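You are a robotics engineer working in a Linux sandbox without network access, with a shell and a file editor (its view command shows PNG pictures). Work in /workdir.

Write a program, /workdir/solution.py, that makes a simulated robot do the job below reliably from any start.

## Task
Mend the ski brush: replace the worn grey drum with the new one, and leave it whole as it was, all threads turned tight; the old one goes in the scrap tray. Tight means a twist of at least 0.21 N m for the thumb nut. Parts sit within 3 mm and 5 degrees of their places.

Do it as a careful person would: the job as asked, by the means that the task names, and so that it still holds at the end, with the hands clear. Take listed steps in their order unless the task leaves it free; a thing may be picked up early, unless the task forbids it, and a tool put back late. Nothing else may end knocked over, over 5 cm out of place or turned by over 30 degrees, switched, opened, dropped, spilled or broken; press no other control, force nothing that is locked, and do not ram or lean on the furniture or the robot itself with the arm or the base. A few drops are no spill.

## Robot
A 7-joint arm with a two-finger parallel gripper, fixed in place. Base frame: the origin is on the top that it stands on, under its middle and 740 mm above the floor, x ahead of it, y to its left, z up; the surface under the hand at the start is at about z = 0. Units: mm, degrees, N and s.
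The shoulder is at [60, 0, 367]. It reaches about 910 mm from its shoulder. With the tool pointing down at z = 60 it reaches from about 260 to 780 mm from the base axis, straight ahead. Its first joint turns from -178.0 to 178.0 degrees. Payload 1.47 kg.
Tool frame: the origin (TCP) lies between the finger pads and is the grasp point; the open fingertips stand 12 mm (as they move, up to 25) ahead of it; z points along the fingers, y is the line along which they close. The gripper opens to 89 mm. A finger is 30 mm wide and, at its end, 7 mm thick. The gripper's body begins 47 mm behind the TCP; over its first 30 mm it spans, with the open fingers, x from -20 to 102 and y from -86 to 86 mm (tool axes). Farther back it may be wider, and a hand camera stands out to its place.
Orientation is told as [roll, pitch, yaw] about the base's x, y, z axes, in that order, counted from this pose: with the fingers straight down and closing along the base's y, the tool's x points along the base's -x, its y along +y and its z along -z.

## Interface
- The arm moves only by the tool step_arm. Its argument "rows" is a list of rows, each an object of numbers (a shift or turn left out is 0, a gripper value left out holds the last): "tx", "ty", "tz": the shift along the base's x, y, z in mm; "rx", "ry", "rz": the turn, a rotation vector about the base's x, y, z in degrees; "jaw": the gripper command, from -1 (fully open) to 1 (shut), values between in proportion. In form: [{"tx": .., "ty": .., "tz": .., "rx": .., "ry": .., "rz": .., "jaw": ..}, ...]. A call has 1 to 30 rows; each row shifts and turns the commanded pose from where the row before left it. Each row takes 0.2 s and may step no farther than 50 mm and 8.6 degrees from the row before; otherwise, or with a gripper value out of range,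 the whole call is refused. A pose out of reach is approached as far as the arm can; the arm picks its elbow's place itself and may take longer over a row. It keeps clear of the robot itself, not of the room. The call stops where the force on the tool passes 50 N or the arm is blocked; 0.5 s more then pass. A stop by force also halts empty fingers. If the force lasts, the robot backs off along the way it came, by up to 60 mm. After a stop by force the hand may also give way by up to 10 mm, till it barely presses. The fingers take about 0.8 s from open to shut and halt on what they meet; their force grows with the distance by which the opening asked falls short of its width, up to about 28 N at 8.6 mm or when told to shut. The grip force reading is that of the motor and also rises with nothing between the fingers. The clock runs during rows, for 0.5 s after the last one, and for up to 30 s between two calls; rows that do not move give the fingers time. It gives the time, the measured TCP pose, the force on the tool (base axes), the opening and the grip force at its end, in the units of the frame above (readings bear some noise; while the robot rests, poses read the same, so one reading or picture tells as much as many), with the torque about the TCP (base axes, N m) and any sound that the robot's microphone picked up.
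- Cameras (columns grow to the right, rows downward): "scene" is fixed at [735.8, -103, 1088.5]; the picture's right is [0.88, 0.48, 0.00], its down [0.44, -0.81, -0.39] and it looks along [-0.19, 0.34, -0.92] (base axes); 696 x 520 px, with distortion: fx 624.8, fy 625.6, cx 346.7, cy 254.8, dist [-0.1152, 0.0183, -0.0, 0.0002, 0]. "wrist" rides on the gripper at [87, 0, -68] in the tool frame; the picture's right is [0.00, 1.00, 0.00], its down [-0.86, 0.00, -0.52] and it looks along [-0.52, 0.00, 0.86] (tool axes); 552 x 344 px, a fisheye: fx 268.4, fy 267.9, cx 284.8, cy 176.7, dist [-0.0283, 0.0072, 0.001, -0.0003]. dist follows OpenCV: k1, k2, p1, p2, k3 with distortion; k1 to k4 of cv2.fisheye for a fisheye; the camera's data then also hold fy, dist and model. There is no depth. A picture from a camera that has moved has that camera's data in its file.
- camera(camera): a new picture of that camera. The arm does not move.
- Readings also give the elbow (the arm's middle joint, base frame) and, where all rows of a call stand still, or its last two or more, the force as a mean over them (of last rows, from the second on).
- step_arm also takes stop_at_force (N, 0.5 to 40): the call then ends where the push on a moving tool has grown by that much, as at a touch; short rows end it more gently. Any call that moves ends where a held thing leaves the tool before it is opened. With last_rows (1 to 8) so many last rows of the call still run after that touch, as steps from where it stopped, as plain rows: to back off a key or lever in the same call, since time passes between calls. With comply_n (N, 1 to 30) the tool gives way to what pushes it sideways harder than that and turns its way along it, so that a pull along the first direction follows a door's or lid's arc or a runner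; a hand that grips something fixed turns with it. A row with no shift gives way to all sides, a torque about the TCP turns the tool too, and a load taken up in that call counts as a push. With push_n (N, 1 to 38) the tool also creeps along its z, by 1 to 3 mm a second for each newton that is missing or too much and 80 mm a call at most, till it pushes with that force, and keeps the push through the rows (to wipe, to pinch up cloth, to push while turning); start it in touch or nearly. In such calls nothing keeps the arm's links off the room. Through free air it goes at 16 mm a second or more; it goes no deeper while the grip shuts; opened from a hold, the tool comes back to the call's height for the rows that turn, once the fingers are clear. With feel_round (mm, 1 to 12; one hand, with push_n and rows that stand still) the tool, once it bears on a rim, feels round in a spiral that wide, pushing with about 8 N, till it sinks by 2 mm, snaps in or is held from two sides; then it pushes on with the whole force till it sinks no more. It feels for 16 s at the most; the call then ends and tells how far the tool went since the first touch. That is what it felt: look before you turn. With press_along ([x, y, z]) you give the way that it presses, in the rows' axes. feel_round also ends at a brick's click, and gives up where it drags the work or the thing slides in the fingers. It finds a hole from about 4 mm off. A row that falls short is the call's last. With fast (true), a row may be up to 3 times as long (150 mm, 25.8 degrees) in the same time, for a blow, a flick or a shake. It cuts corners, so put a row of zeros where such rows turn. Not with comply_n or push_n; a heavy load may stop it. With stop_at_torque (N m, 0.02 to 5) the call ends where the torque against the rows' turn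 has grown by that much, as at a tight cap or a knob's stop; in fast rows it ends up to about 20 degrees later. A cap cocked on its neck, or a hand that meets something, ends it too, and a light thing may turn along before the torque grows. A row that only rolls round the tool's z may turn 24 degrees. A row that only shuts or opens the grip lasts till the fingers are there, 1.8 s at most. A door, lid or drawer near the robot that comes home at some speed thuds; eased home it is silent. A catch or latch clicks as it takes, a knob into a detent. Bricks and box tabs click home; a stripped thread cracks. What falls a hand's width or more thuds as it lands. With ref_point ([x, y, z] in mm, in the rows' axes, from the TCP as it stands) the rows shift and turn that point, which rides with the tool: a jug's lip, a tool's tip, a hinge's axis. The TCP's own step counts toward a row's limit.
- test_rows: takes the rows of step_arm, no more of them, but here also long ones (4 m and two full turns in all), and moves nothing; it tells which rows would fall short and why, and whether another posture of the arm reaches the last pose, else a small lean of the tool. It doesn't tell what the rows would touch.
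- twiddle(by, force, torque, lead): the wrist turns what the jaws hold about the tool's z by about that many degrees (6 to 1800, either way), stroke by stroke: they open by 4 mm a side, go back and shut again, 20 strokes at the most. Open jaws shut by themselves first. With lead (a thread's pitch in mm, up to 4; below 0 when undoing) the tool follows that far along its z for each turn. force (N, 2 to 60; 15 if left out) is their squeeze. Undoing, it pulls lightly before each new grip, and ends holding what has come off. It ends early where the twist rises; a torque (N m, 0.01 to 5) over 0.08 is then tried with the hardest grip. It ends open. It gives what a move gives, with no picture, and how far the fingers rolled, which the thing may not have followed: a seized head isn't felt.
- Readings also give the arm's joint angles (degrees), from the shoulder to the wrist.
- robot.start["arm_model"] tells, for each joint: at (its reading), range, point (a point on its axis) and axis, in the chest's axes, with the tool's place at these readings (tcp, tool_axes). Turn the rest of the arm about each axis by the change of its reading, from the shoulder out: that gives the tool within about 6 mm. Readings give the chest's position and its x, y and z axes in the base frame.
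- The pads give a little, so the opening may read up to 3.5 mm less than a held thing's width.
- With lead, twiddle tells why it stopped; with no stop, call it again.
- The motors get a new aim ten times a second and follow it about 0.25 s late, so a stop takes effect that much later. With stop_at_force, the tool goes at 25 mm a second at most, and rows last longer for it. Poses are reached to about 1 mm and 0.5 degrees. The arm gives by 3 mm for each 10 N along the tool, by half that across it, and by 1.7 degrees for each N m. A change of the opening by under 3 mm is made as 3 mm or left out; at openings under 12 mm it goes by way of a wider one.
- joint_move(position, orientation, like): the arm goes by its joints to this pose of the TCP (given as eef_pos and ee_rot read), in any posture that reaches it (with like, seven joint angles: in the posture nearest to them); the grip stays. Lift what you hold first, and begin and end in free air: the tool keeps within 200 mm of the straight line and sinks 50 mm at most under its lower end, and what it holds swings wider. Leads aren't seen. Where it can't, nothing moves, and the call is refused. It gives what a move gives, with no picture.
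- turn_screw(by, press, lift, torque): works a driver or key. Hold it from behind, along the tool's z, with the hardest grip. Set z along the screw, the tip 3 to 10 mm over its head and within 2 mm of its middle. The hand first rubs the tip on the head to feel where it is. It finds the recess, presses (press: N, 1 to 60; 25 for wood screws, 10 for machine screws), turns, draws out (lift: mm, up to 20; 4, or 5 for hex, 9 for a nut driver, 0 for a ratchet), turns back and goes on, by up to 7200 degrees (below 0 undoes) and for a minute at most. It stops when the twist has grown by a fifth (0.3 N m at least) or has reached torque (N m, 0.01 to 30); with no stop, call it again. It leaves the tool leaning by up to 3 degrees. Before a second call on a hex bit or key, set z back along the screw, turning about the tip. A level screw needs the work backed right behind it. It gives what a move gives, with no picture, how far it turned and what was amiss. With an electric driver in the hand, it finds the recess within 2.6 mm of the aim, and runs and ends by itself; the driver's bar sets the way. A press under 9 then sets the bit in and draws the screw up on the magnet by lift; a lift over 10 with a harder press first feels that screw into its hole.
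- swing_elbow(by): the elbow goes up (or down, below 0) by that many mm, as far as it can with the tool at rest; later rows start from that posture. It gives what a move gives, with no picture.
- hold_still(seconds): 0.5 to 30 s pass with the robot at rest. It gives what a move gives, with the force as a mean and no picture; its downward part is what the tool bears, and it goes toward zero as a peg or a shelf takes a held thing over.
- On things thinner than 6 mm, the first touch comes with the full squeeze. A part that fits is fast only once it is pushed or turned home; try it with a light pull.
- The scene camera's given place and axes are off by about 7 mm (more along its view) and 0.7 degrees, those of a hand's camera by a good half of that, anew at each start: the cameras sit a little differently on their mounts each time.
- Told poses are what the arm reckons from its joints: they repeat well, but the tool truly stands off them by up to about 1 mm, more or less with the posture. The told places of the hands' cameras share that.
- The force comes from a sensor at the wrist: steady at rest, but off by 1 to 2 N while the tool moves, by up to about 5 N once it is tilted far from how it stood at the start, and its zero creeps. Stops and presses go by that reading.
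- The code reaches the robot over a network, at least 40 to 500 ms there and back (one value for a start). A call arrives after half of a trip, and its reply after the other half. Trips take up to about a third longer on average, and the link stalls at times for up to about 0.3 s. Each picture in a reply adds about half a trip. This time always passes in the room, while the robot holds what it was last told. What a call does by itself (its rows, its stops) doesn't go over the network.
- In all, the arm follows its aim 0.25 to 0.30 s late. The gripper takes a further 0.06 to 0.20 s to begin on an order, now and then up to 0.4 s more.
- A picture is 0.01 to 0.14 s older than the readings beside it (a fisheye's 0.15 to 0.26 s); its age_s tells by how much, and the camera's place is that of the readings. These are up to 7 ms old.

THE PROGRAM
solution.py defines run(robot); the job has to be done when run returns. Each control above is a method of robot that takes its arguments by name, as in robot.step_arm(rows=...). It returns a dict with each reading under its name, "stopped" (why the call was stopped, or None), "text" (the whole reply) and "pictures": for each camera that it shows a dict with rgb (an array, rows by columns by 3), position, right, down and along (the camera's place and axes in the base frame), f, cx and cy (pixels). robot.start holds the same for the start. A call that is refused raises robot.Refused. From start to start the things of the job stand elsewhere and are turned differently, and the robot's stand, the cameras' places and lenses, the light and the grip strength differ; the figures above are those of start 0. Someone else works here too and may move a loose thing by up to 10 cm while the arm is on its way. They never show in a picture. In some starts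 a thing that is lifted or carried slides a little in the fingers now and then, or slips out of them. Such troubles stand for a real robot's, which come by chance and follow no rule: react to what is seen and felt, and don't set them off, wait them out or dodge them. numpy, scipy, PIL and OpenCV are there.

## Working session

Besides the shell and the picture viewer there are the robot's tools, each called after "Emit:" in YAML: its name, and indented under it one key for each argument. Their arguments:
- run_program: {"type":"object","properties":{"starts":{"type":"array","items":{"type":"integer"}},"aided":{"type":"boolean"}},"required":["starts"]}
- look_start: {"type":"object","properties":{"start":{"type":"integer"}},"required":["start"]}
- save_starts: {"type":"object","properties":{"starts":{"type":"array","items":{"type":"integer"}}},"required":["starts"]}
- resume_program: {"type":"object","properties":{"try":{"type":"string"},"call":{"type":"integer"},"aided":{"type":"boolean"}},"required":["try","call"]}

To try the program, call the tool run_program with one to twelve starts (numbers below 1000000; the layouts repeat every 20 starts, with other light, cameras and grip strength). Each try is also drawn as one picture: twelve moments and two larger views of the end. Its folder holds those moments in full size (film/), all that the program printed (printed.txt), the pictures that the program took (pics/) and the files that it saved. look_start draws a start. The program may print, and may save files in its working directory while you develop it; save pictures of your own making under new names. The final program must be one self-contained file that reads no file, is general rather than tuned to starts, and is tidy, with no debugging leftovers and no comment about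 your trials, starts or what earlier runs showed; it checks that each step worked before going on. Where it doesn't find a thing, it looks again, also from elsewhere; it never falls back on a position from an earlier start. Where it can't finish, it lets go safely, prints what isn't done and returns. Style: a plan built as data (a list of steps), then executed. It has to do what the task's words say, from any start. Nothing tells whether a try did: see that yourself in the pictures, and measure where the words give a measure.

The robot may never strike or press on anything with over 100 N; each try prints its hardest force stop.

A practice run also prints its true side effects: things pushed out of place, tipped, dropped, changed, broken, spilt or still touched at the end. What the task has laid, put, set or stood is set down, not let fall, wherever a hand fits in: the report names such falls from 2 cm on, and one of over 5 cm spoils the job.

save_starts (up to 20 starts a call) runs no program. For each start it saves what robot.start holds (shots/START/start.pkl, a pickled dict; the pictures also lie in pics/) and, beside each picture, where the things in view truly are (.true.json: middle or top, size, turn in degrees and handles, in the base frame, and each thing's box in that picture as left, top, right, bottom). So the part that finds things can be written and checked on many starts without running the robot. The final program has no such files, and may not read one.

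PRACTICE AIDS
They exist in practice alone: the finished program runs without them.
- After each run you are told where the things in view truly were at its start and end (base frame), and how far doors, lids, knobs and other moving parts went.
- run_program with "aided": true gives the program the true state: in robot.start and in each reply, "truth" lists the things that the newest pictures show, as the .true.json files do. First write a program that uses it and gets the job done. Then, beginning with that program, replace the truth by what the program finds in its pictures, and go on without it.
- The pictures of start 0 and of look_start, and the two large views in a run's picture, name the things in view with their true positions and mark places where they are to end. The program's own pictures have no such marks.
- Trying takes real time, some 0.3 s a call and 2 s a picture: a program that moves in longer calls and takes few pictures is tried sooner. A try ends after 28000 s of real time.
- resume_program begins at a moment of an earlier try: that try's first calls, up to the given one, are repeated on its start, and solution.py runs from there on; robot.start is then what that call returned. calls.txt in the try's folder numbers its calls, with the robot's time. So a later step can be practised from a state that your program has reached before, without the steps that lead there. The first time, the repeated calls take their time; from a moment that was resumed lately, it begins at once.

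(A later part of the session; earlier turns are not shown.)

View /workdir/v/z.png

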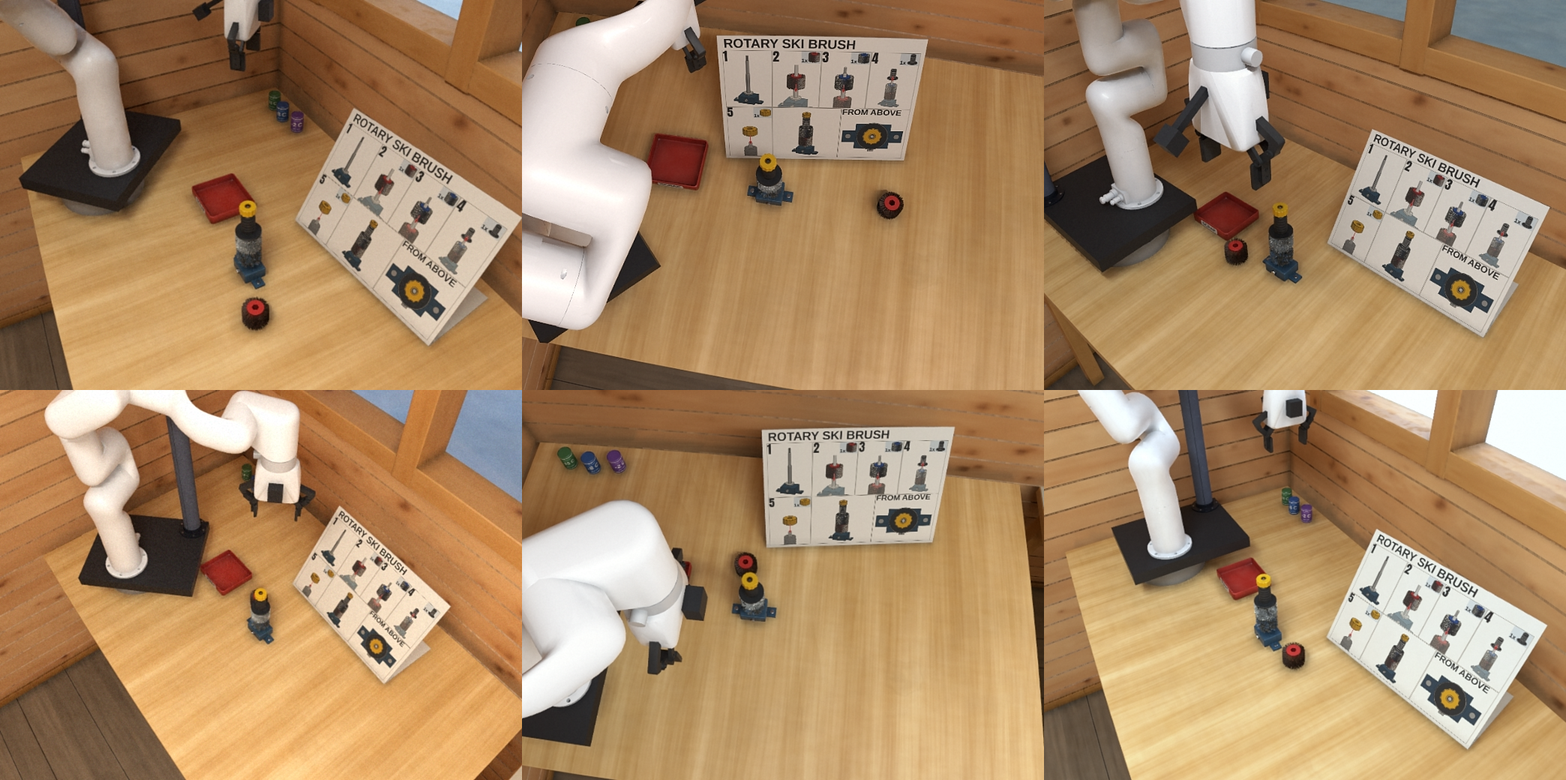

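```bash
cd /workdir && cat > lib0.py <<'EOF'
import numpy as np, cv2, pickle
from scipy.spatial.transform import Rotation as Rot
R0 = np.diag([-1.0, 1.0, -1.0])
def rot_of(r): return Rot.from_euler('xyz', r['ee_rot'], degrees=True).as_matrix() @ R0
def tool_rot(az, tilt):
    return (Rot.from_euler('z', az, degrees=True) * Rot.from_euler('y', -tilt, degrees=True)).as_matrix() @ R0
class A:
    def __init__(s, robot):
        s.rb = robot; s.r = robot.start; s.n = 0
    @property
    def p(s): return np.array(s.r['eef_pos'], float)
    @property
    def R(s): return rot_of(s.r)
    def show(s, tag=''):
        r = s.r
        print(tag, 't', r['time_s'], r['eef_pos'], r['ee_rot'], 'F', r['wrist_force'], 'M', r['moment'], 'op', r['opening'], r['finger_force'], 'J', r['joint angles'], 'stop', r['stopped'])
    def call(s, name, tag='', full=False, **k):
        s.r = getattr(s.rb, name)(**k)
        s.show(name + ' ' + tag)
        if full: print(s.r['text'], list(s.r.get('pictures', {})))
        return s.r
    def go(s, p=None, R=None, step=40, turn=7, jaw=None, tag='', **k):
        p = s.p if p is None else np.array(p, float)
        R = s.R if R is None else R
        d = p - s.p; w = Rot.from_matrix(R @ s.R.T).as_rotvec(degrees=True)
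        n = int(max(1, np.ceil(np.linalg.norm(d) / step), np.ceil(np.linalg.norm(w) / turn)))
        row = dict(zip(['tx', 'ty', 'tz', 'rx', 'ry', 'rz'], map(float, np.r_[d, w] / n)))
        if jaw is not None: row['jaw'] = jaw
        while n > 0:
            m = min(n, 30); n -= m
            s.call('step_arm', tag=tag, rows=[row] * m, **k)
            if s.r['stopped']: break
        return s.r
    def jaw(s, j, **k): return s.call('step_arm', tag='jaw', rows=[{'jaw': j}, {}, {}], **k)
    def pic(s, cam, name):
        r = s.rb.camera(camera=cam)
        pickle.dump(r, open(name + '.pkl', 'wb'))
        return r
def truth(r, name):
    for t in r['truth'] if isinstance(r['truth'], list) else r['truth']['things']:
        if t['name'] == name: return t
EOF
cat lib0.py > solution.py; cat >> solution.py <<'EOF'
def run(robot):
    a = A(robot)
    print(robot.start['truth'])
    sc = robot.start['pictures']['scene']
    P = sc['position'] + sc['along'] * 480
    print(P)
    v = sc['along']
    # tool y along the view, tool z down in the picture
    z = np.array(sc['down']); y = np.array(v); x = np.cross(y, z)
    R = np.c_[x, y, z]
    a.go(P + z * 100, R, full=True)
    a.pic('scene', 'side')
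    a.jaw(-0.2, full=True)
    a.pic('scene', 'side55')
    a.jaw(1)
    a.pic('scene', 'sideshut')
    a.jaw(-1)
    R2 = Rot.from_rotvec(z * np.pi / 2).as_matrix() @ R
    a.go(None, R2)
    a.pic('scene', 'front')
    a.jaw(-0.2)
    a.pic('scene', 'front55')
    print(robot.test_rows(rows=[{'tx': 500}])['text'])
EOF
```

```text
(no output)
```

Emit:
run_program:
  starts: [2]
  aided: true

```text
start 2: the program ran to its end; ended at 14 s after 12 calls; force stops 0; side effects: none; picture: runs/002_start2/film.png
truly, at the start (base frame, mm): new drum middle [606.0, 101.0, 21.0], turned -95.0 degrees; white nylon drum middle [480.0, 270.0, 103.0], turned 0.0 degrees; brush grip middle [480.0, 270.0, 150.0], turned 0.0 degrees; thumb nut middle [480.0, 270.0, 185.0], turned 0.0 degrees; worn grey drum middle [480.0, 270.0, 61.0], turned 0.0 degrees; roto scrap top [250.0, 310.0, 4.0], turned 0.0 degrees
truly, at the end (base frame, mm): new drum middle [606.0, 101.0, 21.0], turned -95.0 degrees; white nylon drum middle [480.0, 270.0, 103.0], turned 0.0 degrees; brush grip middle [480.0, 270.0, 150.0], turned 0.0 degrees; worn grey drum middle [480.0, 270.0, 61.0], turned 0.0 degrees
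.0, 18.0], 'yaw': 0.0, 'tilt': 0, 'foot_top_z': [176.0, 194.0]}, {'name': 'worn grey drum', 'centre': [480.0, 270.0, 61.0], 'size': [55.0, 55.0, 42.0], 'yaw': 0.0, 'tilt': 0, 'foot_top_z': [40.0, 82.0]}, {'name': 'roto scrap', 'top': [250.0, 310.0, 4.0], 'size': [116.0, 106.0], 'yaw': 0.0}]
[674.464 -75.1   447.724]
step_arm  t 2.4 [667.7, -97.4, 369.9] [-29.0, -1.4, 29.7] F [0.3, 0.0, 0.3] M [0.01, 0.06, -0.02] op 88.7 0.1 J [121.0, -63.4, -79.7, 93.5, -91.9, 99.9, -175.1] stop None
time_s: 2.4
eef_pos: [667.7, -97.4, 369.9]
ee_rot: [-29.0, -1.4, 29.7]
wrist_force: [0.3, 0.0, 0.3]
moment: [0.01, 0.06, -0.02]
opening: 88.7
finger_force: 0.1
joint angles: [121.0, -63.4, -79.7, 93.5, -91.9, 99.9, -175.1]
elbow: [236.9, -194.9, 506.1]
out of reach, approached as far as the arm can: row 8 (row 8: joint 7 at its end (1 is at the shoulder); short by 7.0 mm and 1.0 degrees)
joints allow a turn about the tool's z of: [350.0, 0.0]
chest position: [-0.0, -0.1, 366.9]
chest axes: [[1.0, -0.0001, 0.0], [0.0001, 1.0, 0.0], [0.0, 0.0, 1.0]] []
step_arm jaw t 4.3 [667.7, -96.9, 370.6] [-29.0, -1.4, 29.8] F [0.0, -0.2, 0.3] M [0.04, 0.0, 0.01] op 52.7 0.0 J [121.0, -63.4, -79.6, 93.5, -91.9, 99.8, -175.2] stop None
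time_s: 4.3
eef_pos: [667.7, -96.9, 370.6]
ee_rot: [-29.0, -1.4, 29.8]
wrist_force: [0.0, -0.2, 0.3]
mean force: [-0.03, -0.05, 0.17]
moment: [0.04, 0.0, 0.01]
opening: 52.7
finger_force: 0.0
joint angles: [121.0, -63.4, -79.6, 93.5, -91.9, 99.8, -175.2]
elbow: [237.0, -194.1, 506.9]
joints allow a turn about the tool's z of: [350.0, 0.0]
chest position: [-0.0, -0.1, 366.9]
chest axes: [[1.0, 0.0, 0.0], [0.0, 1.0, 0.0], [0.0, 0.0, 1.0]] []
step_arm jaw t 6.3 [667.7, -96.9, 370.6] [-29.0, -1.4, 29.8] F [-0.1, 0.0, 0.2] M [0.01, -0.01, 0.01] op 0.0 22.8 J [121.0, -63.4, -79.6, 93.5, -91.9, 99.8, -175.2] stop None
step_arm jaw t 8.6 [667.8, -96.9, 370.6] [-29.0, -1.4, 29.9] F [-0.1, 0.0, 0.2] M [0.01, -0.02, 0.01] op 88.7 0.0 J [121.0, -63.4, -79.6, 93.5, -91.9, 99.8, -175.2] stop None
step_arm  t 11.8 [667.6, -98.3, 370.4] [0.3, -33.1, -55.4] F [0.2, 0.3, -0.2] M [-0.06, 0.01, -0.02] op 88.7 0.1 J [118.8, -63.8, -79.0, 98.0, -95.7, 98.4, -88.1] stop None
step_arm jaw t 13.7 [667.5, -97.8, 370.5] [0.2, -33.1, -55.3] F [0.1, 0.3, -0.3] M [-0.06, 0.0, -0.02] op 53.7 0.1 J [118.8, -63.8, -79.0, 98.1, -95.7, 98.4, -88.2] stop None
would fall short: row 1 (row 1: the arm is stretched; short by 339.0 mm and 0.0 degrees; no clear posture reaches the last pose from here)
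```

```bash
cd /workdir && ls runs/002_start2 runs/002_start2/pics; cat runs/002_start2/calls.txt | cut -c1-150; cat > camlib.py <<'EOF'
import numpy as np, cv2, pickle
from PIL import Image
def project(c, P):
    P = np.atleast_2d(P) - c['position']
    X = np.c_[P @ c['right'], P @ c['down'], P @ c['along']]
    d = np.array(c['dist'], float)
    if c['model'] == 'fisheye':
        r = np.hypot(X[:, 0], X[:, 1]); th = np.arctan2(r, X[:, 2])
        td = th * (1 + d[0] * th**2 + d[1] * th**4 + d[2] * th**6 + d[3] * th**8)
        xy = X[:, :2] * (td / np.maximum(r, 1e-9))[:, None]
    else:
        x, y = X[:, 0] / X[:, 2], X[:, 1] / X[:, 2]; r2 = x * x + y * y
        k = 1 + d[0] * r2 + d[1] * r2**2 + d[4] * r2**3
        xy = np.c_[x * k + 2 * d[2] * x * y + d[3] * (r2 + 2 * x * x), y * k + d[2] * (r2 + 2 * y * y) + 2 * d[3] * x * y]
    return xy * [c['f'], c['fy']] + [c['cx'], c['cy']]
def sample(c, P):
    uv = project(c, P.reshape(-1, 3)).reshape(P.shape[:-1] + (2,)).astype(np.float32)
    return cv2.remap(c['rgb'], uv[..., 0], uv[..., 1], cv2.INTER_CUBIC)
EOF
python3 -c "
from camlib import *
from lib0 import *
out=[]
for n,ax in [('side',0),('sideshut',0),('front55',1)]:
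    r=pickle.load(open(f'runs/002_start2/{n}.pkl','rb')); c=r['pictures']['scene']; R=rot_of(r); p=np.array(r['eef_pos'])
    s=2.5
    u=np.arange(-110,130,1/s); v=np.arange(-280,50,1/s)
    U,V=np.meshgrid(u,v)
    im=sample(c,p+U[...,None]*R[:,ax]+V[...,None]*R[:,2]).copy()
    for g in range(-100,130,20):
        cv2.line(im,(int((g+110)*s),0),(int((g+110)*s),im.shape[0]),(0,255,0) if g else (255,0,0),1); cv2.putText(im,str(g),(int((g+110)*s),12),0,0.4,(0,0,255))
    for g in range(-280,50,20):
        cv2.line(im,(0,int((g+280)*s)),(im.shape[1],int((g+280)*s)),(0,255,0) if g else (255,0,0),1); cv2.putText(im,str(g),(0,int((g+280)*s)),0,0.4,(0,0,255))
    out.append(im)
Image.fromarray(np.hstack(out)).save('v/z.png')
"
```

```text
runs/002_start2:
calls.txt
film
film.png
front.pkl
front55.pkl
pics
printed.txt
side.pkl
side55.pkl
sideshut.pkl
solution.py

runs/002_start2/pics:
000_scene.json
000_scene.png
000_wrist.json
000_wrist.png
002_scene.json
002_scene.png
004_scene.json
004_scene.png
006_scene.json
006_scene.png
010_scene.json
010_scene.png
012_scene.json
012_scene.png
1 2.4 s step_arm
2 2.5 s camera
3 4.3 s step_arm
4 4.4 s camera
5 6.3 s step_arm
6 6.3 s camera
7 8.6 s step_arm
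8 11.8 s step_arm
9 11.9 s camera
10 13.7 s step_arm
11 13.8 s camera
12 13.9 s test_rowsTraceback (most recent call last):
  File "<string>", line 6, in <module>
    r=pickle.load(open(f'runs/002_start2/{n}.pkl','rb')); c=r['pictures']['scene']; R=rot_of(r); p=np.array(r['eef_pos'])
                                                                                      ~~~~~~^^^
  File "/workdir/lib0.py", line 4, in rot_of
    def rot_of(r): return Rot.from_euler('xyz', r['ee_rot'], degrees=True).as_matrix() @ R0
                                                ~^^^^^^^^^^
KeyError: 'ee_rot'
```

View /workdir/v/z.png

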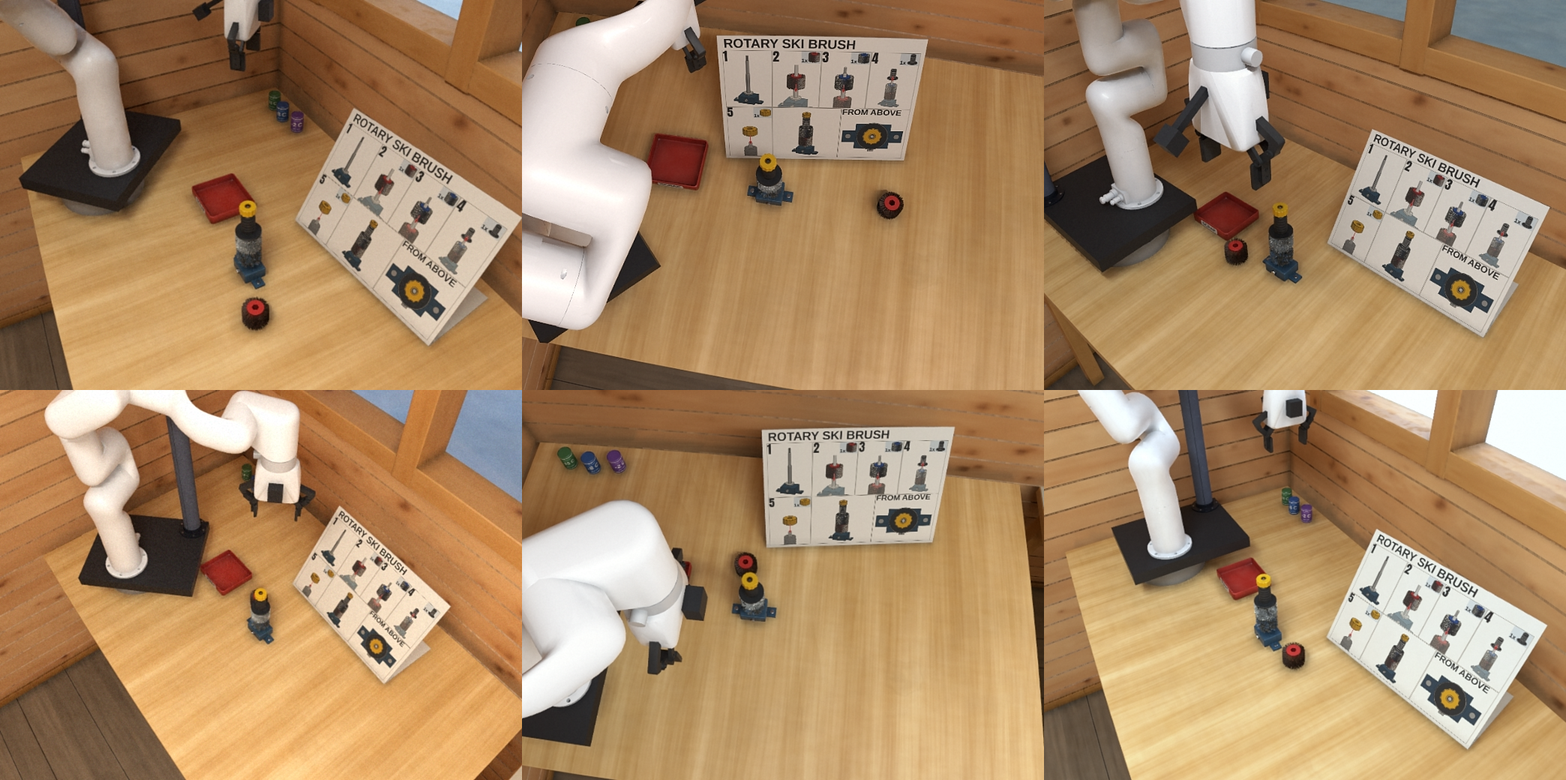

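```bash
cd /workdir && python3 -c "
from camlib import *
from lib0 import *
out=[]
for n,ax,p,e in [('side',0,[667.7, -97.4, 369.9],[-29.0, -1.4, 29.7]),('sideshut',0,[667.7, -96.9, 370.6],[-29.0, -1.4, 29.8]),('front55',1,[667.5, -97.8, 370.5],[0.2, -33.1, -55.3])]:
    r=pickle.load(open(f'runs/002_start2/{n}.pkl','rb')); c=r['pictures']['scene']; R=rot_of({'ee_rot':e}); p=np.array(p)
    s=2.3
    u=np.arange(-110,130,1/s); v=np.arange(-280,50,1/s)
    U,V=np.meshgrid(u,v)
    im=sample(c,p+U[...,None]*R[:,ax]+V[...,None]*R[:,2]).copy()
    for g in range(-100,130,20):
        cv2.line(im,(int((g+110)*s),0),(int((g+110)*s),im.shape[0]),(0,255,0) if g else (255,0,0),1); cv2.putText(im,str(g),(int((g+110)*s),12),0,0.4,(0,0,255))
    for g in range(-280,50,20):
        cv2.line(im,(0,int((g+280)*s)),(im.shape[1],int((g+280)*s)),(0,255,0) if g else (255,0,0),1); cv2.putText(im,str(g),(0,int((g+280)*s)),0,0.4,(0,0,255))
    out.append(im)
Image.fromarray(np.hstack(out)).save('v/z1.png')
print(r.keys(), r['text'])
"
```

```text
dict_keys(['stopped', 'text', 'taken', 'truth', 'pictures']) taken
```

View /workdir/v/z1.png

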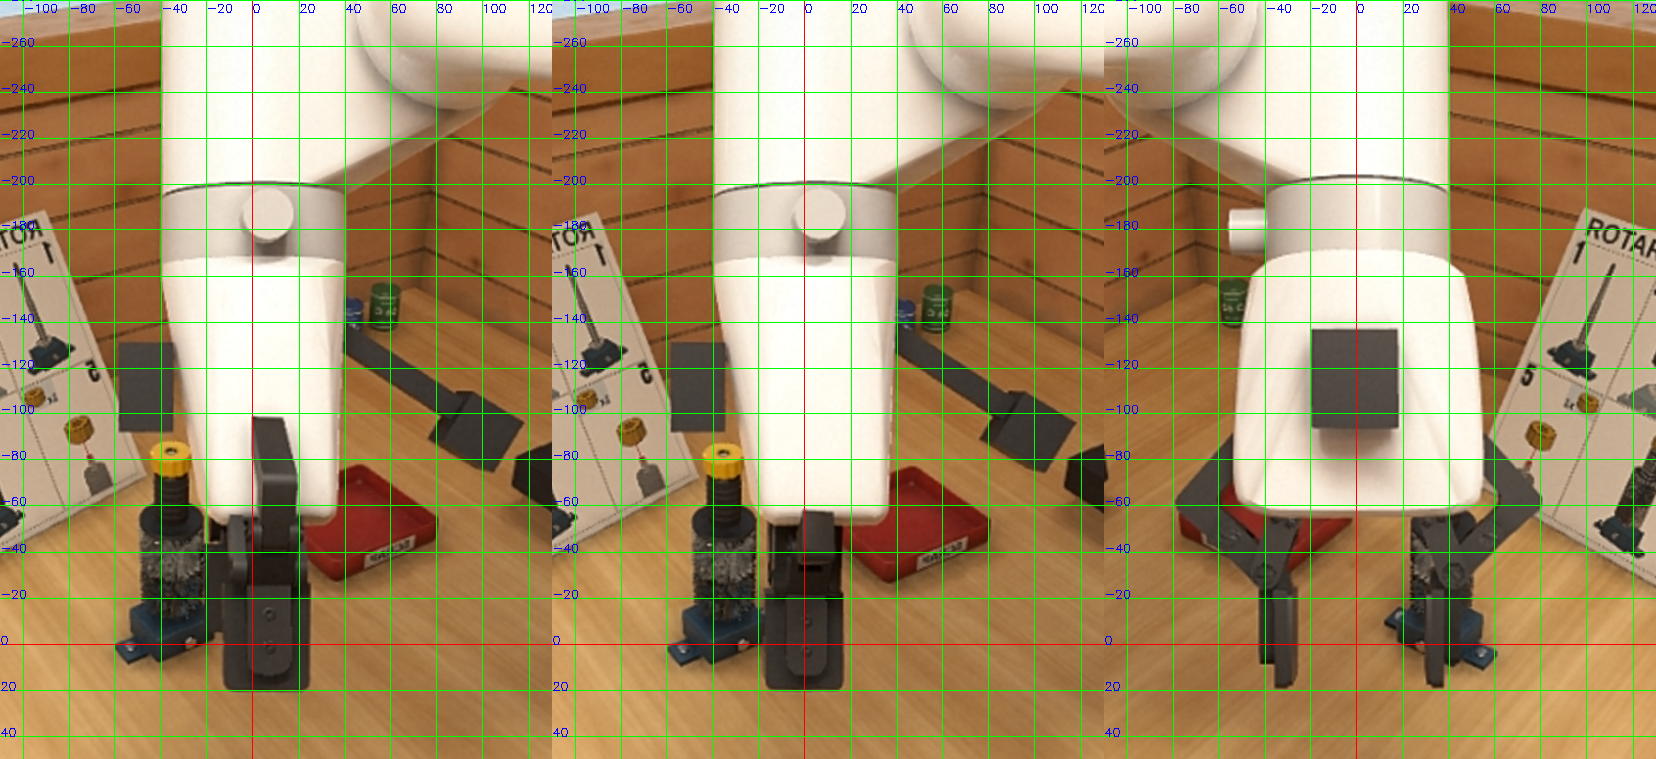

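```bash
cd /workdir && cat > kin.py <<'EOF'
import numpy as np, pickle
from scipy.spatial.transform import Rotation as Rot
class Kin:
    def __init__(s, st):
        m = st['arm_model']; s.q0 = np.array(m['at']); s.rng = np.array(m['range'])
        s.pts = np.array(m['point']) + st['chest position']; s.ax = np.array(m['axis']); s.ax /= np.linalg.norm(s.ax, axis=1)[:, None]
        s.tcp = np.array(m['tcp']) + st['chest position']; s.Rt = np.array(m['tool_axes']).T
    def fk(s, q):
        R = np.eye(3); t = np.zeros(3); P = []; Ax = []
        for p, a, d in zip(s.pts, s.ax, np.radians(q - s.q0)):
            P.append(R @ p + t); Ax.append(R @ a)
            K = np.array([[0, -a[2], a[1]], [a[2], 0, -a[0]], [-a[1], a[0], 0]])
            Rj = np.eye(3) + np.sin(d) * K + (1 - np.cos(d)) * K @ K
            t = t + R @ (p - Rj @ p); R = R @ Rj
        return R @ s.tcp + t, R @ s.Rt, np.array(P), np.array(Ax)
    def ik(s, p, R, q, pref=None, it=80):
        q = np.array(q, float)
        for i in range(it):
            p1, R1, P, A = s.fk(q)
            e = np.r_[p - p1, 200 * Rot.from_matrix(R @ R1.T).as_rotvec()]
            J = np.r_[np.cross(A, p1 - P).T, 200 * A.T]
            Ji = J.T @ np.linalg.inv(J @ J.T + 25 * np.eye(6))
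            dq = Ji @ e
            if pref is not None and i < it - 10: dq += (np.eye(7) - np.linalg.pinv(J) @ J) @ np.radians(pref - q) * 0.3
            dq *= min(1, 0.3 / max(np.abs(dq).max(), 1e-9))
            q = np.clip(q + np.degrees(dq), s.rng[:, 0] + 3, s.rng[:, 1] - 3)
        return q, np.linalg.norm(e), np.linalg.svd(J)[1][-1], P
EOF
python3 -c "
from kin import *
from lib0 import tool_rot
np.set_printoptions(precision=0,suppress=True,linewidth=200)
st=pickle.load(open('shots/0/start.pkl','rb')); K=Kin(st)
print(K.fk(np.zeros(7)))
for r in [300,380,450,550,650]:
  for az in [0,30,60,90]:
    for z in [30,240]:
      R=tool_rot(az+180,-65)
      pref=np.array([0,0,0,120,0,-20,0.])
      q,e,sv,P=K.ik(np.array([r,0,z]),R,pref,pref)
      print(r,az,z,q,round(e,1),round(sv),'elbow',P[3],'wrist',P[5])
print(R.round(2))
"
```

```text
(array([ -41.,   -0., 1249.]), array([[-1., -0., -0.],
       [ 0., -1., -0.],
       [-0., -0.,  1.]]), array([[  60.,   -0.,  367.],
       [  60.,   -0.,  367.],
       [  60.,   -0.,  660.],
       [ 113.,   -0.,  660.],
       [  35.,   -0., 1002.],
       [  35.,   -0., 1002.],
       [ -41.,   -0., 1099.]]), array([[ 0.,  0.,  1.],
       [ 0.,  1.,  0.],
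       [ 0., -0.,  1.],
       [ 0.,  1.,  0.],
       [ 0., -0.,  1.],
       [ 0.,  1.,  0.],
       [-0., -0.,  1.]]))
300 0 30 [ 84. 108.  -5. 158.  60. -92.  85.] 3.8 80 elbow [ 94. 260. 227.] wrist [ 73. -76. 128.]
300 0 240 [172. -99. 136. 178.  43. 175.  92.] 96.6 68 elbow [335. -76. 282.] wrist [-16. -90. 275.]
300 30 30 [-46.  85. -10. 152. -70. -92. -53.] 0.3 90 elbow [ 260. -219.  339.] wrist [ 59. -69.  93.]
300 30 240 [-43.  22. -35. 178. -99. -73. -24.] 24.5 46 elbow [ 150. -125.  622.] wrist [  70. -121.  280.]
300 60 30 [-39.  74. -17. 137. -97. -76. -34.] 0.0 90 elbow [ 280. -198.  398.] wrist [ 138. -195.   77.]
300 60 240 [ -34.   26.  -28.  157. -118.  -75.   -6.] 0.0 84 elbow [ 187. -114.  611.] wrist [ 165. -217.  276.]
300 90 30 [ -23.   75.  -23.  117. -115.  -80.  -20.] 0.0 95 elbow [ 325. -133.  395.] wrist [ 274. -254.   70.]
300 90 240 [ -22.   34.  -25.  136. -132.  -84.    0.] 0.0 122 elbow [240. -98. 583.] wrist [ 300. -256.  275.]
380 0 30 [  0.  90.  -0. 154.   0. -92.   0.] 210.0 83 elbow [353.   1. 314.] wrist [80. -0. 94.]
380 0 240 [  0.  23.   0. 178.   0. -92.   0.] 57.1 52 elbow [224.   0. 615.] wrist [172.   0. 268.]
380 30 30 [-32.  78.  -6. 146. -58. -92. -36.] 0.9 92 elbow [ 310. -162.  377.] wrist [141. -86.  79.]
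380 30 240 [-29.  20. -19. 174. -74. -74. -11.] 0.0 53 elbow [179. -87. 626.] wrist [ 152. -115.  277.]
380 60 30 [-30.  72. -14. 127. -91. -78. -20.] 0.0 87 elbow [ 308. -160.  409.] wrist [ 230. -207.   70.]
380 60 240 [ -26.   29.  -22.  146. -106.  -77.    4.] 0.0 92 elbow [215. -99. 601.] wrist [ 257. -224.  276.]
380 90 30 [ -17.   78.  -23.  102. -110.  -86.   -7.] 0.0 86 elbow [ 339. -104.  381.] wrist [ 371. -256.   66.]
380 90 240 [ -17.   40.  -23.  121. -124.  -89.   10.] 0.0 112 elbow [272. -85. 558.] wrist [ 393. -255.  276.]
450 0 30 [  0.  78.  -0. 144.   0. -92.   0.] 85.9 94 elbow [358.   0. 374.] wrist [186.  -0.  68.]
450 0 240 [  0.  19.   0. 175.   0. -80.   0.] 0.0 55 elbow [206.   0. 626.] wrist [194.   0. 275.]
450 30 30 [-23.  73.  -6. 138. -51. -88. -22.] 0.0 94 elbow [ 330. -120.  402.] wrist [ 216. -102.   70.]
450 30 240 [-24.  21. -12. 163. -65. -70.  -2.] 0.0 64 elbow [197. -73. 621.] wrist [ 227. -126.  275.]
450 60 30 [-24.  72. -13. 116. -87. -78.  -8.] 0.0 83 elbow [ 323. -133.  407.] wrist [ 314. -216.   66.]
450 60 240 [ -22.   33.  -18.  134. -100.  -77.   14.] 0.0 92 elbow [242. -90. 585.] wrist [ 338. -230.  277.]
450 90 30 [ -13.   84.  -25.   83. -104.  -92.    7.] 0.4 70 elbow [344. -87. 352.] wrist [ 459. -256.   66.]
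450 90 240 [ -15.   48.  -21.  104. -119.  -92.   19.] 3.5 97 elbow [298. -80. 527.] wrist [ 475. -254.  279.]
550 0 30 [  0.  71.   0. 131.   0. -88.   0.] 0.0 102 elbow [354.   0. 411.] wrist [294.   0.  65.]
550 0 240 [  0.  22.   0. 158.   0. -65.  -0.] 0.0 71 elbow [219.  -0. 618.] wrist [294.   0. 275.]
550 30 30 [-20.  70.  -3. 124. -48. -76.  -9.] 0.0 86 elbow [ 334. -104.  417.] wrist [ 323. -117.   66.]
550 30 240 [-22.  27.  -5. 144. -60. -62.   9.] 0.0 66 elbow [227. -71. 603.] wrist [ 335. -138.  276.]
550 60 30 [-18.  78. -15.  93. -84. -78.  13.] 0.0 70 elbow [ 339. -103.  380.] wrist [ 437. -229.   67.]
550 60 240 [-16.  43. -18. 111. -95. -78.  28.] 0.0 82 elbow [284. -79. 547.] wrist [ 455. -236.  283.]
550 90 30 [-21. 111. -32.  13. -91. -92.  49.] 34.3 4 elbow [ 314. -105.  253.] wrist [ 590. -244.   86.]
550 90 240 [ -18.   63.  -12.   68. -116.  -92.   41.] 23.2 56 elbow [328. -97. 454.] wrist [ 599. -249.  292.]
650 0 30 [  0.  71.   0. 115.   0. -71.  -0.] 0.0 96 elbow [354.   0. 414.] wrist [394.   0.  65.]
650 0 240 [  0.  30.   0. 139.   0. -54.  -0.] 0.0 70 elbow [250.  -0. 596.] wrist [394.   0. 275.]
650 30 30 [-19.  73.  -0. 104. -51. -63.   3.] 0.0 70 elbow [339. -97. 403.] wrist [ 431. -131.   65.]
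650 30 240 [-21.  36.  -1. 122. -62. -54.  21.] 0.0 57 elbow [262. -78. 571.] wrist [ 444. -150.  280.]
650 60 30 [-14.  94. -25.  50. -77. -79.  42.] 0.0 29 elbow [335. -91. 297.] wrist [ 570. -240.   83.]
650 60 240 [-11.  59. -22.  79. -90. -81.  47.] 0.0 60 elbow [327. -70. 478.] wrist [ 575. -241.  297.]
650 90 30 [-14. 100. -28.  30. -89. -92.  45.] 77.2 18 elbow [ 305. -109.  237.] wrist [ 624. -215.  135.]
650 90 240 [-15.  82. -29.  29. -90. -92.  61.] 55.9 19 elbow [ 329. -119.  322.] wrist [ 663. -229.  331.]
[[ 0.  1.  0.]
 [ 0. -0.  1.]
 [ 1. -0. -0.]]
```

```bash
cd /workdir && cat > t1.py <<'EOF'
from kin import *
from lib0 import tool_rot
np.set_printoptions(precision=0,suppress=True,linewidth=200)
st=pickle.load(open('shots/0/start.pkl','rb')); K=Kin(st)
print('camera below, 43')
for r in [300,450,550,680]:
  for az in [15,45,80,120]:
    o=''
    for z in [30,240]:
      R=tool_rot(az,43)
      pref=np.array([0,40,0,120,-60,-30,150.])
      q,e,sv,P=K.ik(np.array([r,0,z]),R,pref,pref,it=50)
      o+=f'{q} {e:.0f} sv{sv:.0f} w{P[5]} | '
    print(r,az,o)
print('camera above, flipped wrist')
for r in [300,450,550,680]:
  for az in [30,60,90,120]:
    o=''
    for z in [30,240]:
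      R=tool_rot(az+180,-63)
      pref=np.array([0,40,0,120,90,70,150.])
      q,e,sv,P=K.ik(np.array([r,0,z]),R,pref,pref,it=50)
      o+=f'{q} {e:.0f} sv{sv:.0f} w{P[5]} | '
    print(r,az,o)
EOF
python3 t1.py
```

```text
camera below, 43
300 15 [-34.  75.   3. 169. -28. -92. 137.] 16 sv62 w[ 84.  -4. 173.] | [ -73. -113.    0.  178.   49.  108.  119.] 140 sv60 w[ 38.   6. 515.] | 
300 45 [-32.  59. -16. 162. -65. -67. 137.] 0 sv61 w[ 116. -111.  173.] | [ -50.   -8.   -8.  166. -123.  -51.  172.] 126 sv61 w[ 171. -179.  375.] | 
300 80 [ -22.   55.  -23.  141. -102.  -57.  156.] 0 sv69 w[ 231. -210.  163.] | [  14.   17.  -61.  146. -129.  -70.  172.] 75 sv62 w[ 279. -222.  370.] | 
300 120 [  -1.   62.  -30.  118. -125.  -65.  162.] 0 sv89 w[ 390. -203.  161.] | [  21.   34.  -56.  128. -140.  -84.  172.] 13 sv98 w[ 407. -197.  369.] | 
450 15 [-13.  53.  -0. 154. -20. -69. 166.] 0 sv75 w[231. -40. 160.] | [ 33. -19. -52. 172. -30. -18. 172.] 19 sv29 w[233. -55. 369.] | 
450 45 [-26.  51.  -6. 142. -66. -52. 166.] 0 sv54 w[ 280. -144.  160.] | [  -1.   12.  -34.  143. -104.  -50.  172.] 160 sv57 w[ 333. -183.  379.] | 
450 80 [ -2.  65. -32. 111. -97. -72. 172.] 45 sv77 w[ 417. -221.  159.] | [  23.   48.  -64.  118. -106.  -92.  172.] 101 sv95 w[ 439. -221.  373.] | 
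450 120 [   9.   85.  -48.   77. -108.  -92.  172.] 30 sv65 w[ 563. -194.  159.] | [  15.   59.  -54.   87. -124.  -92.  172.] 90 sv79 w[ 579. -189.  373.] | 
550 15 [-13.  51.   2. 139. -21. -52. 172.] 0 sv72 w[332. -48. 159.] | [-49.   8.  32. 148. -56. -22. 172.] 124 sv19 w[349. -90. 374.] | 
550 45 [-46.  57.  19. 123. -78. -27. 172.] 23 sv23 w[ 390. -157.  159.] | [ 11.  29. -41. 121. -98. -59. 172.] 199 sv66 w[ 445. -185.  386.] | 
550 80 [  0.  77. -36.  80. -94. -79. 172.] 121 sv60 w[ 546. -221.  164.] | [  13.   58.  -55.   88. -100.  -92.  172.] 163 sv73 w[ 561. -216.  381.] | 
550 120 [ -6. 102. -63.  20. -92. -92. 172.] 138 sv14 w[ 660. -154.  191.] | [ -6.  84. -72.  11. -93. -92. 172.] 230 sv2 w[ 695. -120.  419.] | 
680 15 [-17.  57.  11. 114. -21. -31. 172.] 0 sv61 w[462. -48. 159.] | [-41.  27.  37. 126. -19.  -8. 172.] 0 sv41 w[462. -48. 369.] | 
680 45 [ -9.  71. -17.  76. -90. -50. 172.] 203 sv40 w[ 577. -185.  177.] | [  9.  53. -44.  80. -94. -68. 172.] 280 sv54 w[ 600. -182.  405.] | 
680 80 [ -7.  95. -41.  30. -91. -81. 172.] 269 sv17 w[ 661. -170.  202.] | [ -7.  78. -50.  26. -92. -92. 172.] 286 sv1 w[ 683. -177.  409.] | 
680 120 [ -3. 100. -55.  17. -94. -92. 172.] 205 sv10 w[ 677. -110.  210.] | [  5.  80. -65.  33. -94. -92. 166.] 233 sv14 w[700. -92. 403.] | 
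camera above, flipped wrist
300 30 [-29.  46. -16. 164. 114.  84. 157.] 0 sv77 w[ 152. -120.  204.] | [ -82. -113.   24.  178.   85.  126.  172.] 407 sv51 w[110.  17. 507.] | 
300 60 [-21.  43. -21. 152.  87.  76. 165.] 0 sv98 w[ 223. -171.  208.] | [-62. -23.   9. 170.  59.  82. 172.] 130 sv81 w[ 173. -146.  411.] | 
300 90 [-10.  45. -24. 138.  65.  78. 171.] 0 sv106 w[ 312. -186.  209.] | [-29.  -4. -13. 152.  41.  86. 172.] 112 sv103 w[ 269. -188.  414.] | 
300 120 [  1.  50. -25. 126.  48.  82. 172.] 0 sv105 w[ 402. -155.  209.] | [  5.  10. -35. 135.  30.  97. 172.] 76 sv95 w[ 378. -170.  418.] | 
450 30 [-23.  40.  -0. 149. 130.  68. 172.] 4 sv96 w[ 294. -101.  209.] | [ 10. -17. -26. 164. 114.  39. 172.] 127 sv64 w[268. -63. 411.] | 
450 60 [-18.  43. -10. 134.  94.  70. 172.] 41 sv104 w[ 353. -158.  210.] | [-15.  -0. -14. 149.  76.  67. 172.] 148 sv96 w[ 317. -144.  408.] | 
450 90 [  3.  56. -31. 115.  76.  91. 172.] 51 sv102 w[ 441. -186.  209.] | [  9.  20. -40. 126.  59.  93. 172.] 123 sv88 w[ 415. -189.  412.] | 
450 120 [ 11.  68. -39.  93.  62. 105. 172.] 33 sv91 w[ 541. -161.  210.] | [ 25.  48. -60. 101.  55. 123. 172.] 58 sv93 w[ 533. -166.  420.] | 
550 30 [-32.  45.  15. 132. 130.  52. 172.] 15 sv84 w[392. -97. 210.] | [ -8.   2.  -3. 146. 119.  42. 172.] 138 sv71 w[365. -61. 410.] | 
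550 60 [-17.  48.  -5. 118.  93.  65. 172.] 81 sv98 w[ 439. -152.  207.] | [ -5.  14. -18. 131.  82.  68. 172.] 164 sv100 w[ 412. -143.  405.] | 
550 90 [  1.  64. -29.  95.  79.  93. 172.] 94 sv91 w[ 525. -187.  206.] | [ 10.  36. -41. 105.  70. 101. 172.] 143 sv90 w[ 509. -191.  409.] | 
550 120 [  4.  81. -40.  62.  71. 114. 172.] 85 sv59 w[ 625. -172.  207.] | [ 11.  60. -52.  73.  67. 129. 172.] 104 sv74 w[ 620. -176.  415.] | 
680 30 [-42.  63.  36. 103. 123.  27. 172.] 19 sv55 w[521. -96. 210.] | [-31.  24.  26. 118. 114.  29. 172.] 150 sv57 w[492. -58. 408.] | 
680 60 [-13.  61.  -5.  91.  91.  63. 172.] 139 sv87 w[ 550. -145.  200.] | [ -3.  33. -17. 104.  86.  69. 172.] 199 sv94 w[ 532. -142.  396.] | 
680 90 [ -8.  82. -24.  53.  80.  95. 172.] 169 sv47 w[ 630. -194.  194.] | [ -2.  56. -31.  69.  78. 104. 172.] 198 sv66 w[ 623. -197.  397.] | 
680 120 [-19.  91.   7.  27.  31. 107. 172.] 196 sv18 w[ 654. -198.  213.] | [-21.  76.   9.  25.  36. 120. 172.] 235 sv22 w[ 665. -218.  393.] | 
```

```bash
cd /workdir && cat > t1.py <<'EOF'
from kin import *
from lib0 import tool_rot
np.set_printoptions(precision=0,suppress=True,linewidth=200)
st=pickle.load(open('shots/0/start.pkl','rb')); K=Kin(st)
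K.rng[6]=[-720,720]
def ik3(p,R,q):
    q=np.array(q,float); m=np.array([1,1,0,1,1,1,1.])
    for i in range(40):
        p1,R1,P,A=K.fk(q)
        e=np.r_[p-p1,200*Rot.from_matrix(R@R1.T).as_rotvec()]
        J=np.r_[np.cross(A,p1-P).T,200*A.T]; J0=J; J=J*m
        dq=J.T@np.linalg.solve(J@J.T+25*np.eye(6),e); dq*=min(1,.4/max(abs(dq).max(),1e-9))
        q=np.clip(q+np.degrees(dq),K.rng[:,0],K.rng[:,1])
        if np.linalg.norm(e)<.05: break
    q[6]=(q[6]+180)%360-180
    return q,np.linalg.norm(e),np.linalg.svd(J0)[1][-1],P
for name,f,q5,q6,q7,azs in [('below, J6<0',lambda az:tool_rot(az,43),-60,-40,170,[0,30,60,90]),('below, J6>0',lambda az:tool_rot(az,43),110,40,0,[30,60,90,130]),('above, J6>0',lambda az:tool_rot(az+180,-63),90,70,170,[45,90,130])]:
  print(name)
  for r in [300,450,550,680]:
    for az in azs:
      o=''
      for z in [30,240]:
        q,e,sv,P=ik3(np.array([r,0,z]),f(az),[-20,40,0,120,q5,q6,q7])
        o+=f'{q} {e:.0f} sv{sv:.0f} | '
      print(r,az,o)
EOF
python3 t1.py
```

```text
below, J6<0
300 0 [   0.   80.    0.  168.    0.  -95. -180.] 93 sv68 | [   0. -116.    0.  181.   -0.   78. -180.] 119 sv61 | 
300 30 [-50.  64.   0. 170. -46. -70. 122.] 0 sv56 | [ -63.  -19.    0.  176. -115.  -49. -149.] 0 sv52 | 
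300 60 [-60.  50.   0. 155. -90. -36. 142.] 0 sv36 | [ -52.    1.    0.  156. -130.  -55. -154.] 0 sv77 | 
300 90 [ -43.   52.    0.  130. -131.  -41.  177.] 0 sv70 | [ -39.   14.    0.  139. -144.  -64. -156.] 0 sv100 | 
450 0 [   0.   54.    0.  155.    0.  -73. -180.] 0 sv80 | [  0. -15.   0. 175.   0. -23. 180.] 0 sv29 | 
450 30 [-25.  51.   0. 151. -41. -58. 159.] 0 sv65 | [ -33.    1.    0.  154.  -92.  -37. -142.] 0 sv37 | 
450 60 [-35.  53.   0. 128. -94. -43. 179.] 0 sv45 | [ -32.   18.    0.  130. -121.  -53. -138.] 0 sv67 | 
450 90 [ -28.   62.    0.   98. -132.  -54. -158.] 0 sv70 | [ -26.   32.    0.  106. -139.  -69. -140.] 0 sv88 | 
550 0 [   0.   51.    0.  141.    0.  -55. -180.] 0 sv79 | [  0.   3.   0. 155.   0. -21. 180.] 0 sv21 | 
550 30 [-20.  52.   0. 133. -46. -46. 175.] 0 sv56 | [ -24.   15.    0.  132.  -95.  -34. -129.] 0 sv31 | 
550 60 [ -27.   60.    0.  102. -105.  -45. -155.] 0 sv48 | [ -25.   32.    0.  105. -124.  -55. -123.] 0 sv65 | 
550 90 [ -21.   77.    0.   62. -136.  -67. -139.] 0 sv46 | [ -20.   50.    0.   74. -139.  -78. -127.] 0 sv63 | 
680 0 [   0.   56.    0.  116.    0.  -35. -180.] 0 sv69 | [  0.  21.   0. 128.   0. -12. 180.] 0 sv30 | 
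680 30 [ -17.   61.    0.   99.  -69.  -32. -153.] 0 sv29 | [ -17.   36.    0.   93. -119.  -34.  -94.] 0 sv37 | 
680 60 [ -18.   89.    0.   35. -129.  -59. -107.] 0 sv12 | [ -18.   60.    0.   51. -133.  -66.  -96.] 0 sv33 | 
680 90 [ -16.  104.    0.    2. -139.  -79. -113.] 61 sv1 | [ -15.   81.    0.   14. -141.  -95. -105.] 71 sv18 | 
below, J6>0
300 30 [-26.  24.   0. 169. 134.  51. -14.] 0 sv74 | [ -26. -116.    0.  181.   33.   76.  120.] 155 sv54 | 
300 60 [-28.  25.   0. 160.  97.  43.  -8.] 0 sv71 | [-37. -44.   0. 174.  48.  65.  56.] 0 sv76 | 
300 90 [-25.  27.   0. 152.  64.  43.   1.] 0 sv80 | [-33. -22.   0. 159.  37.  74.  37.] 0 sv107 | 
300 130 [-17.  31.   0. 141.  29.  50.   6.] 0 sv100 | [-20.  -6.   0. 143.  20.  83.  20.] 0 sv119 | 
450 30 [-10.  29.   0. 146. 136.  40.   5.] 0 sv70 | [ -3. -19.   0. 160.  89.  22.  66.] 0 sv43 | 
450 60 [-16.  32.   0. 139.  94.  42.  13.] 0 sv72 | [-18. -10.   0. 150.  62.  49.  55.] 0 sv88 | 
450 90 [-18.  37.   0. 128.  59.  49.  19.] 0 sv88 | [-21.   4.   0. 133.  43.  68.  43.] 0 sv106 | 
450 130 [-13.  45.   0. 110.  27.  64.  16.] 0 sv91 | [-14.  18.   0. 112.  23.  87.  27.] 0 sv100 | 
550 30 [ -6.  37.   0. 128. 131.  32.  17.] 0 sv62 | [ -2.   0.   0. 141.  89.  21.  67.] 0 sv45 | 
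550 60 [-12.  40.   0. 122.  87.  41.  27.] 0 sv72 | [-14.   7.   0. 131.  62.  48.  60.] 0 sv84 | 
550 90 [-15.  47.   0. 108.  54.  54.  31.] 0 sv87 | [-17.  19.   0. 113.  44.  70.  49.] 0 sv95 | 
550 130 [-11.  58.   0.  83.  26.  77.  24.] 0 sv71 | [-12.  36.   0.  84.  25.  95.  32.] 0 sv77 | 
680 30 [ -2.  50.   0. 102. 114.  24.  39.] 0 sv49 | [ -2.  21.   0. 116.  76.  22.  80.] 0 sv47 | 
680 60 [-10.  54.   0.  95.  74.  42.  48.] 0 sv73 | [-11.  28.   0. 103.  58.  50.  70.] 0 sv82 | 
680 90 [-13.  65.   0.  72.  47.  65.  48.] 0 sv64 | [-14.  42.   0.  77.  43.  78.  60.] 0 sv68 | 
680 130 [-11.  91.   0.  20.  25. 102.  37.] 42 sv28 | [-11.  66.   0.  34.  26. 113.  41.] 36 sv16 | 
above, J6>0
300 45 [-50.  41.   0. 158.  94.  63. 159.] 0 sv96 | [ -56.  -41.    0.  181.   65.   76. -141.] 9 sv54 | 
300 90 [-38.  41.   0. 140.  53.  62. 179.] 0 sv104 | [ -42.   -4.    0.  151.   42.   86. -157.] 0 sv113 | 
300 130 [ -22.   46.    0.  124.   26.   72. -175.] 0 sv103 | [ -24.   11.    0.  131.   23.   97. -165.] 0 sv123 | 
450 45 [-27.  41.   0. 142. 109.  64. 177.] 0 sv96 | [ -25.   -9.    0.  158.   92.   57. -146.] 0 sv90 | 
450 90 [ -27.   49.    0.  117.   58.   70. -166.] 0 sv98 | [ -29.   16.    0.  127.   52.   84. -148.] 0 sv109 | 
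450 130 [ -18.   60.    0.   90.   29.   89. -165.] 0 sv81 | [ -19.   34.    0.   98.   29.  106. -156.] 0 sv97 | 
550 45 [ -19.   45.    0.  127.  111.   60. -171.] 0 sv93 | [ -18.    7.    0.  140.   97.   53. -143.] 0 sv86 | 
550 90 [ -22.   58.    0.   96.   59.   75. -155.] 0 sv87 | [ -24.   29.    0.  107.   55.   85. -140.] 0 sv97 | 
550 130 [ -16.   80.    0.   50.   31.  105. -154.] 0 sv39 | [ -17.   53.    0.   64.   33.  117. -147.] 0 sv61 | 
680 45 [ -13.   56.    0.  101.  108.   53. -155.] 0 sv84 | [ -13.   25.    0.  114.   95.   49. -134.] 0 sv81 | 
680 90 [ -19.   79.    0.   54.   58.   84. -136.] 0 sv46 | [ -20.   51.    0.   71.   57.   91. -127.] 0 sv65 | 
680 130 [ -14.   88.    0.   31.   31.  113. -148.] 107 sv21 | [ -14.   69.    0.   38.   34.  125. -142.] 89 sv11 | 
```

```bash
cd /workdir && cat >> lib0.py <<'EOF'
def euler_of(R): return [float(v) for v in Rot.from_matrix(R @ R0).as_euler('xyz', degrees=True)]
def snap(a, name, cam='wrist'):
    r = a.rb.camera(camera=cam); r['state'] = {k: v for k, v in a.r.items() if k != 'pictures'}
    pickle.dump(r, open(name + '.pkl', 'wb'))
    print('  snap', name, [(t['name'], t.get('centre'), t.get('yaw'), t.get('tilt')) for t in r.get('truth', []) if 'centre' in t and t['name'] in ('thumb nut','brush grip','white nylon drum','worn grey drum','new drum')])
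    return r
EOF
cat lib0.py > solution.py; cat >> solution.py <<'EOF'
def run(robot):
    a = A(robot)
    B = np.array(truth(robot.start, 'thumb nut')['centre']) * [1, 1, 0]
    rad = np.degrees(np.arctan2(B[1], B[0] - 60)); az = rad + 75
    R = tool_rot(az, 0)
    a.call('joint_move', full=True, position=list(B + [0, 0, 330]), orientation=euler_of(R), like=[rad, 0, 0, 115, 0, 70, 100])
    snap(a, 'a0')
    a.go(B + [0, 0, 240], R); snap(a, 'a1')
    a.go(B + [0, 0, 200], R, jaw=0); snap(a, 'a2')
    a.jaw(1); snap(a, 'a3')
    a.jaw(0)
    for i in range(3):
        a.call('twiddle', full=True, by=-360, lead=-1.5, force=25, torque=1.0); snap(a, 'a4_%d' % i)
EOF
```

```text
(no output)
```

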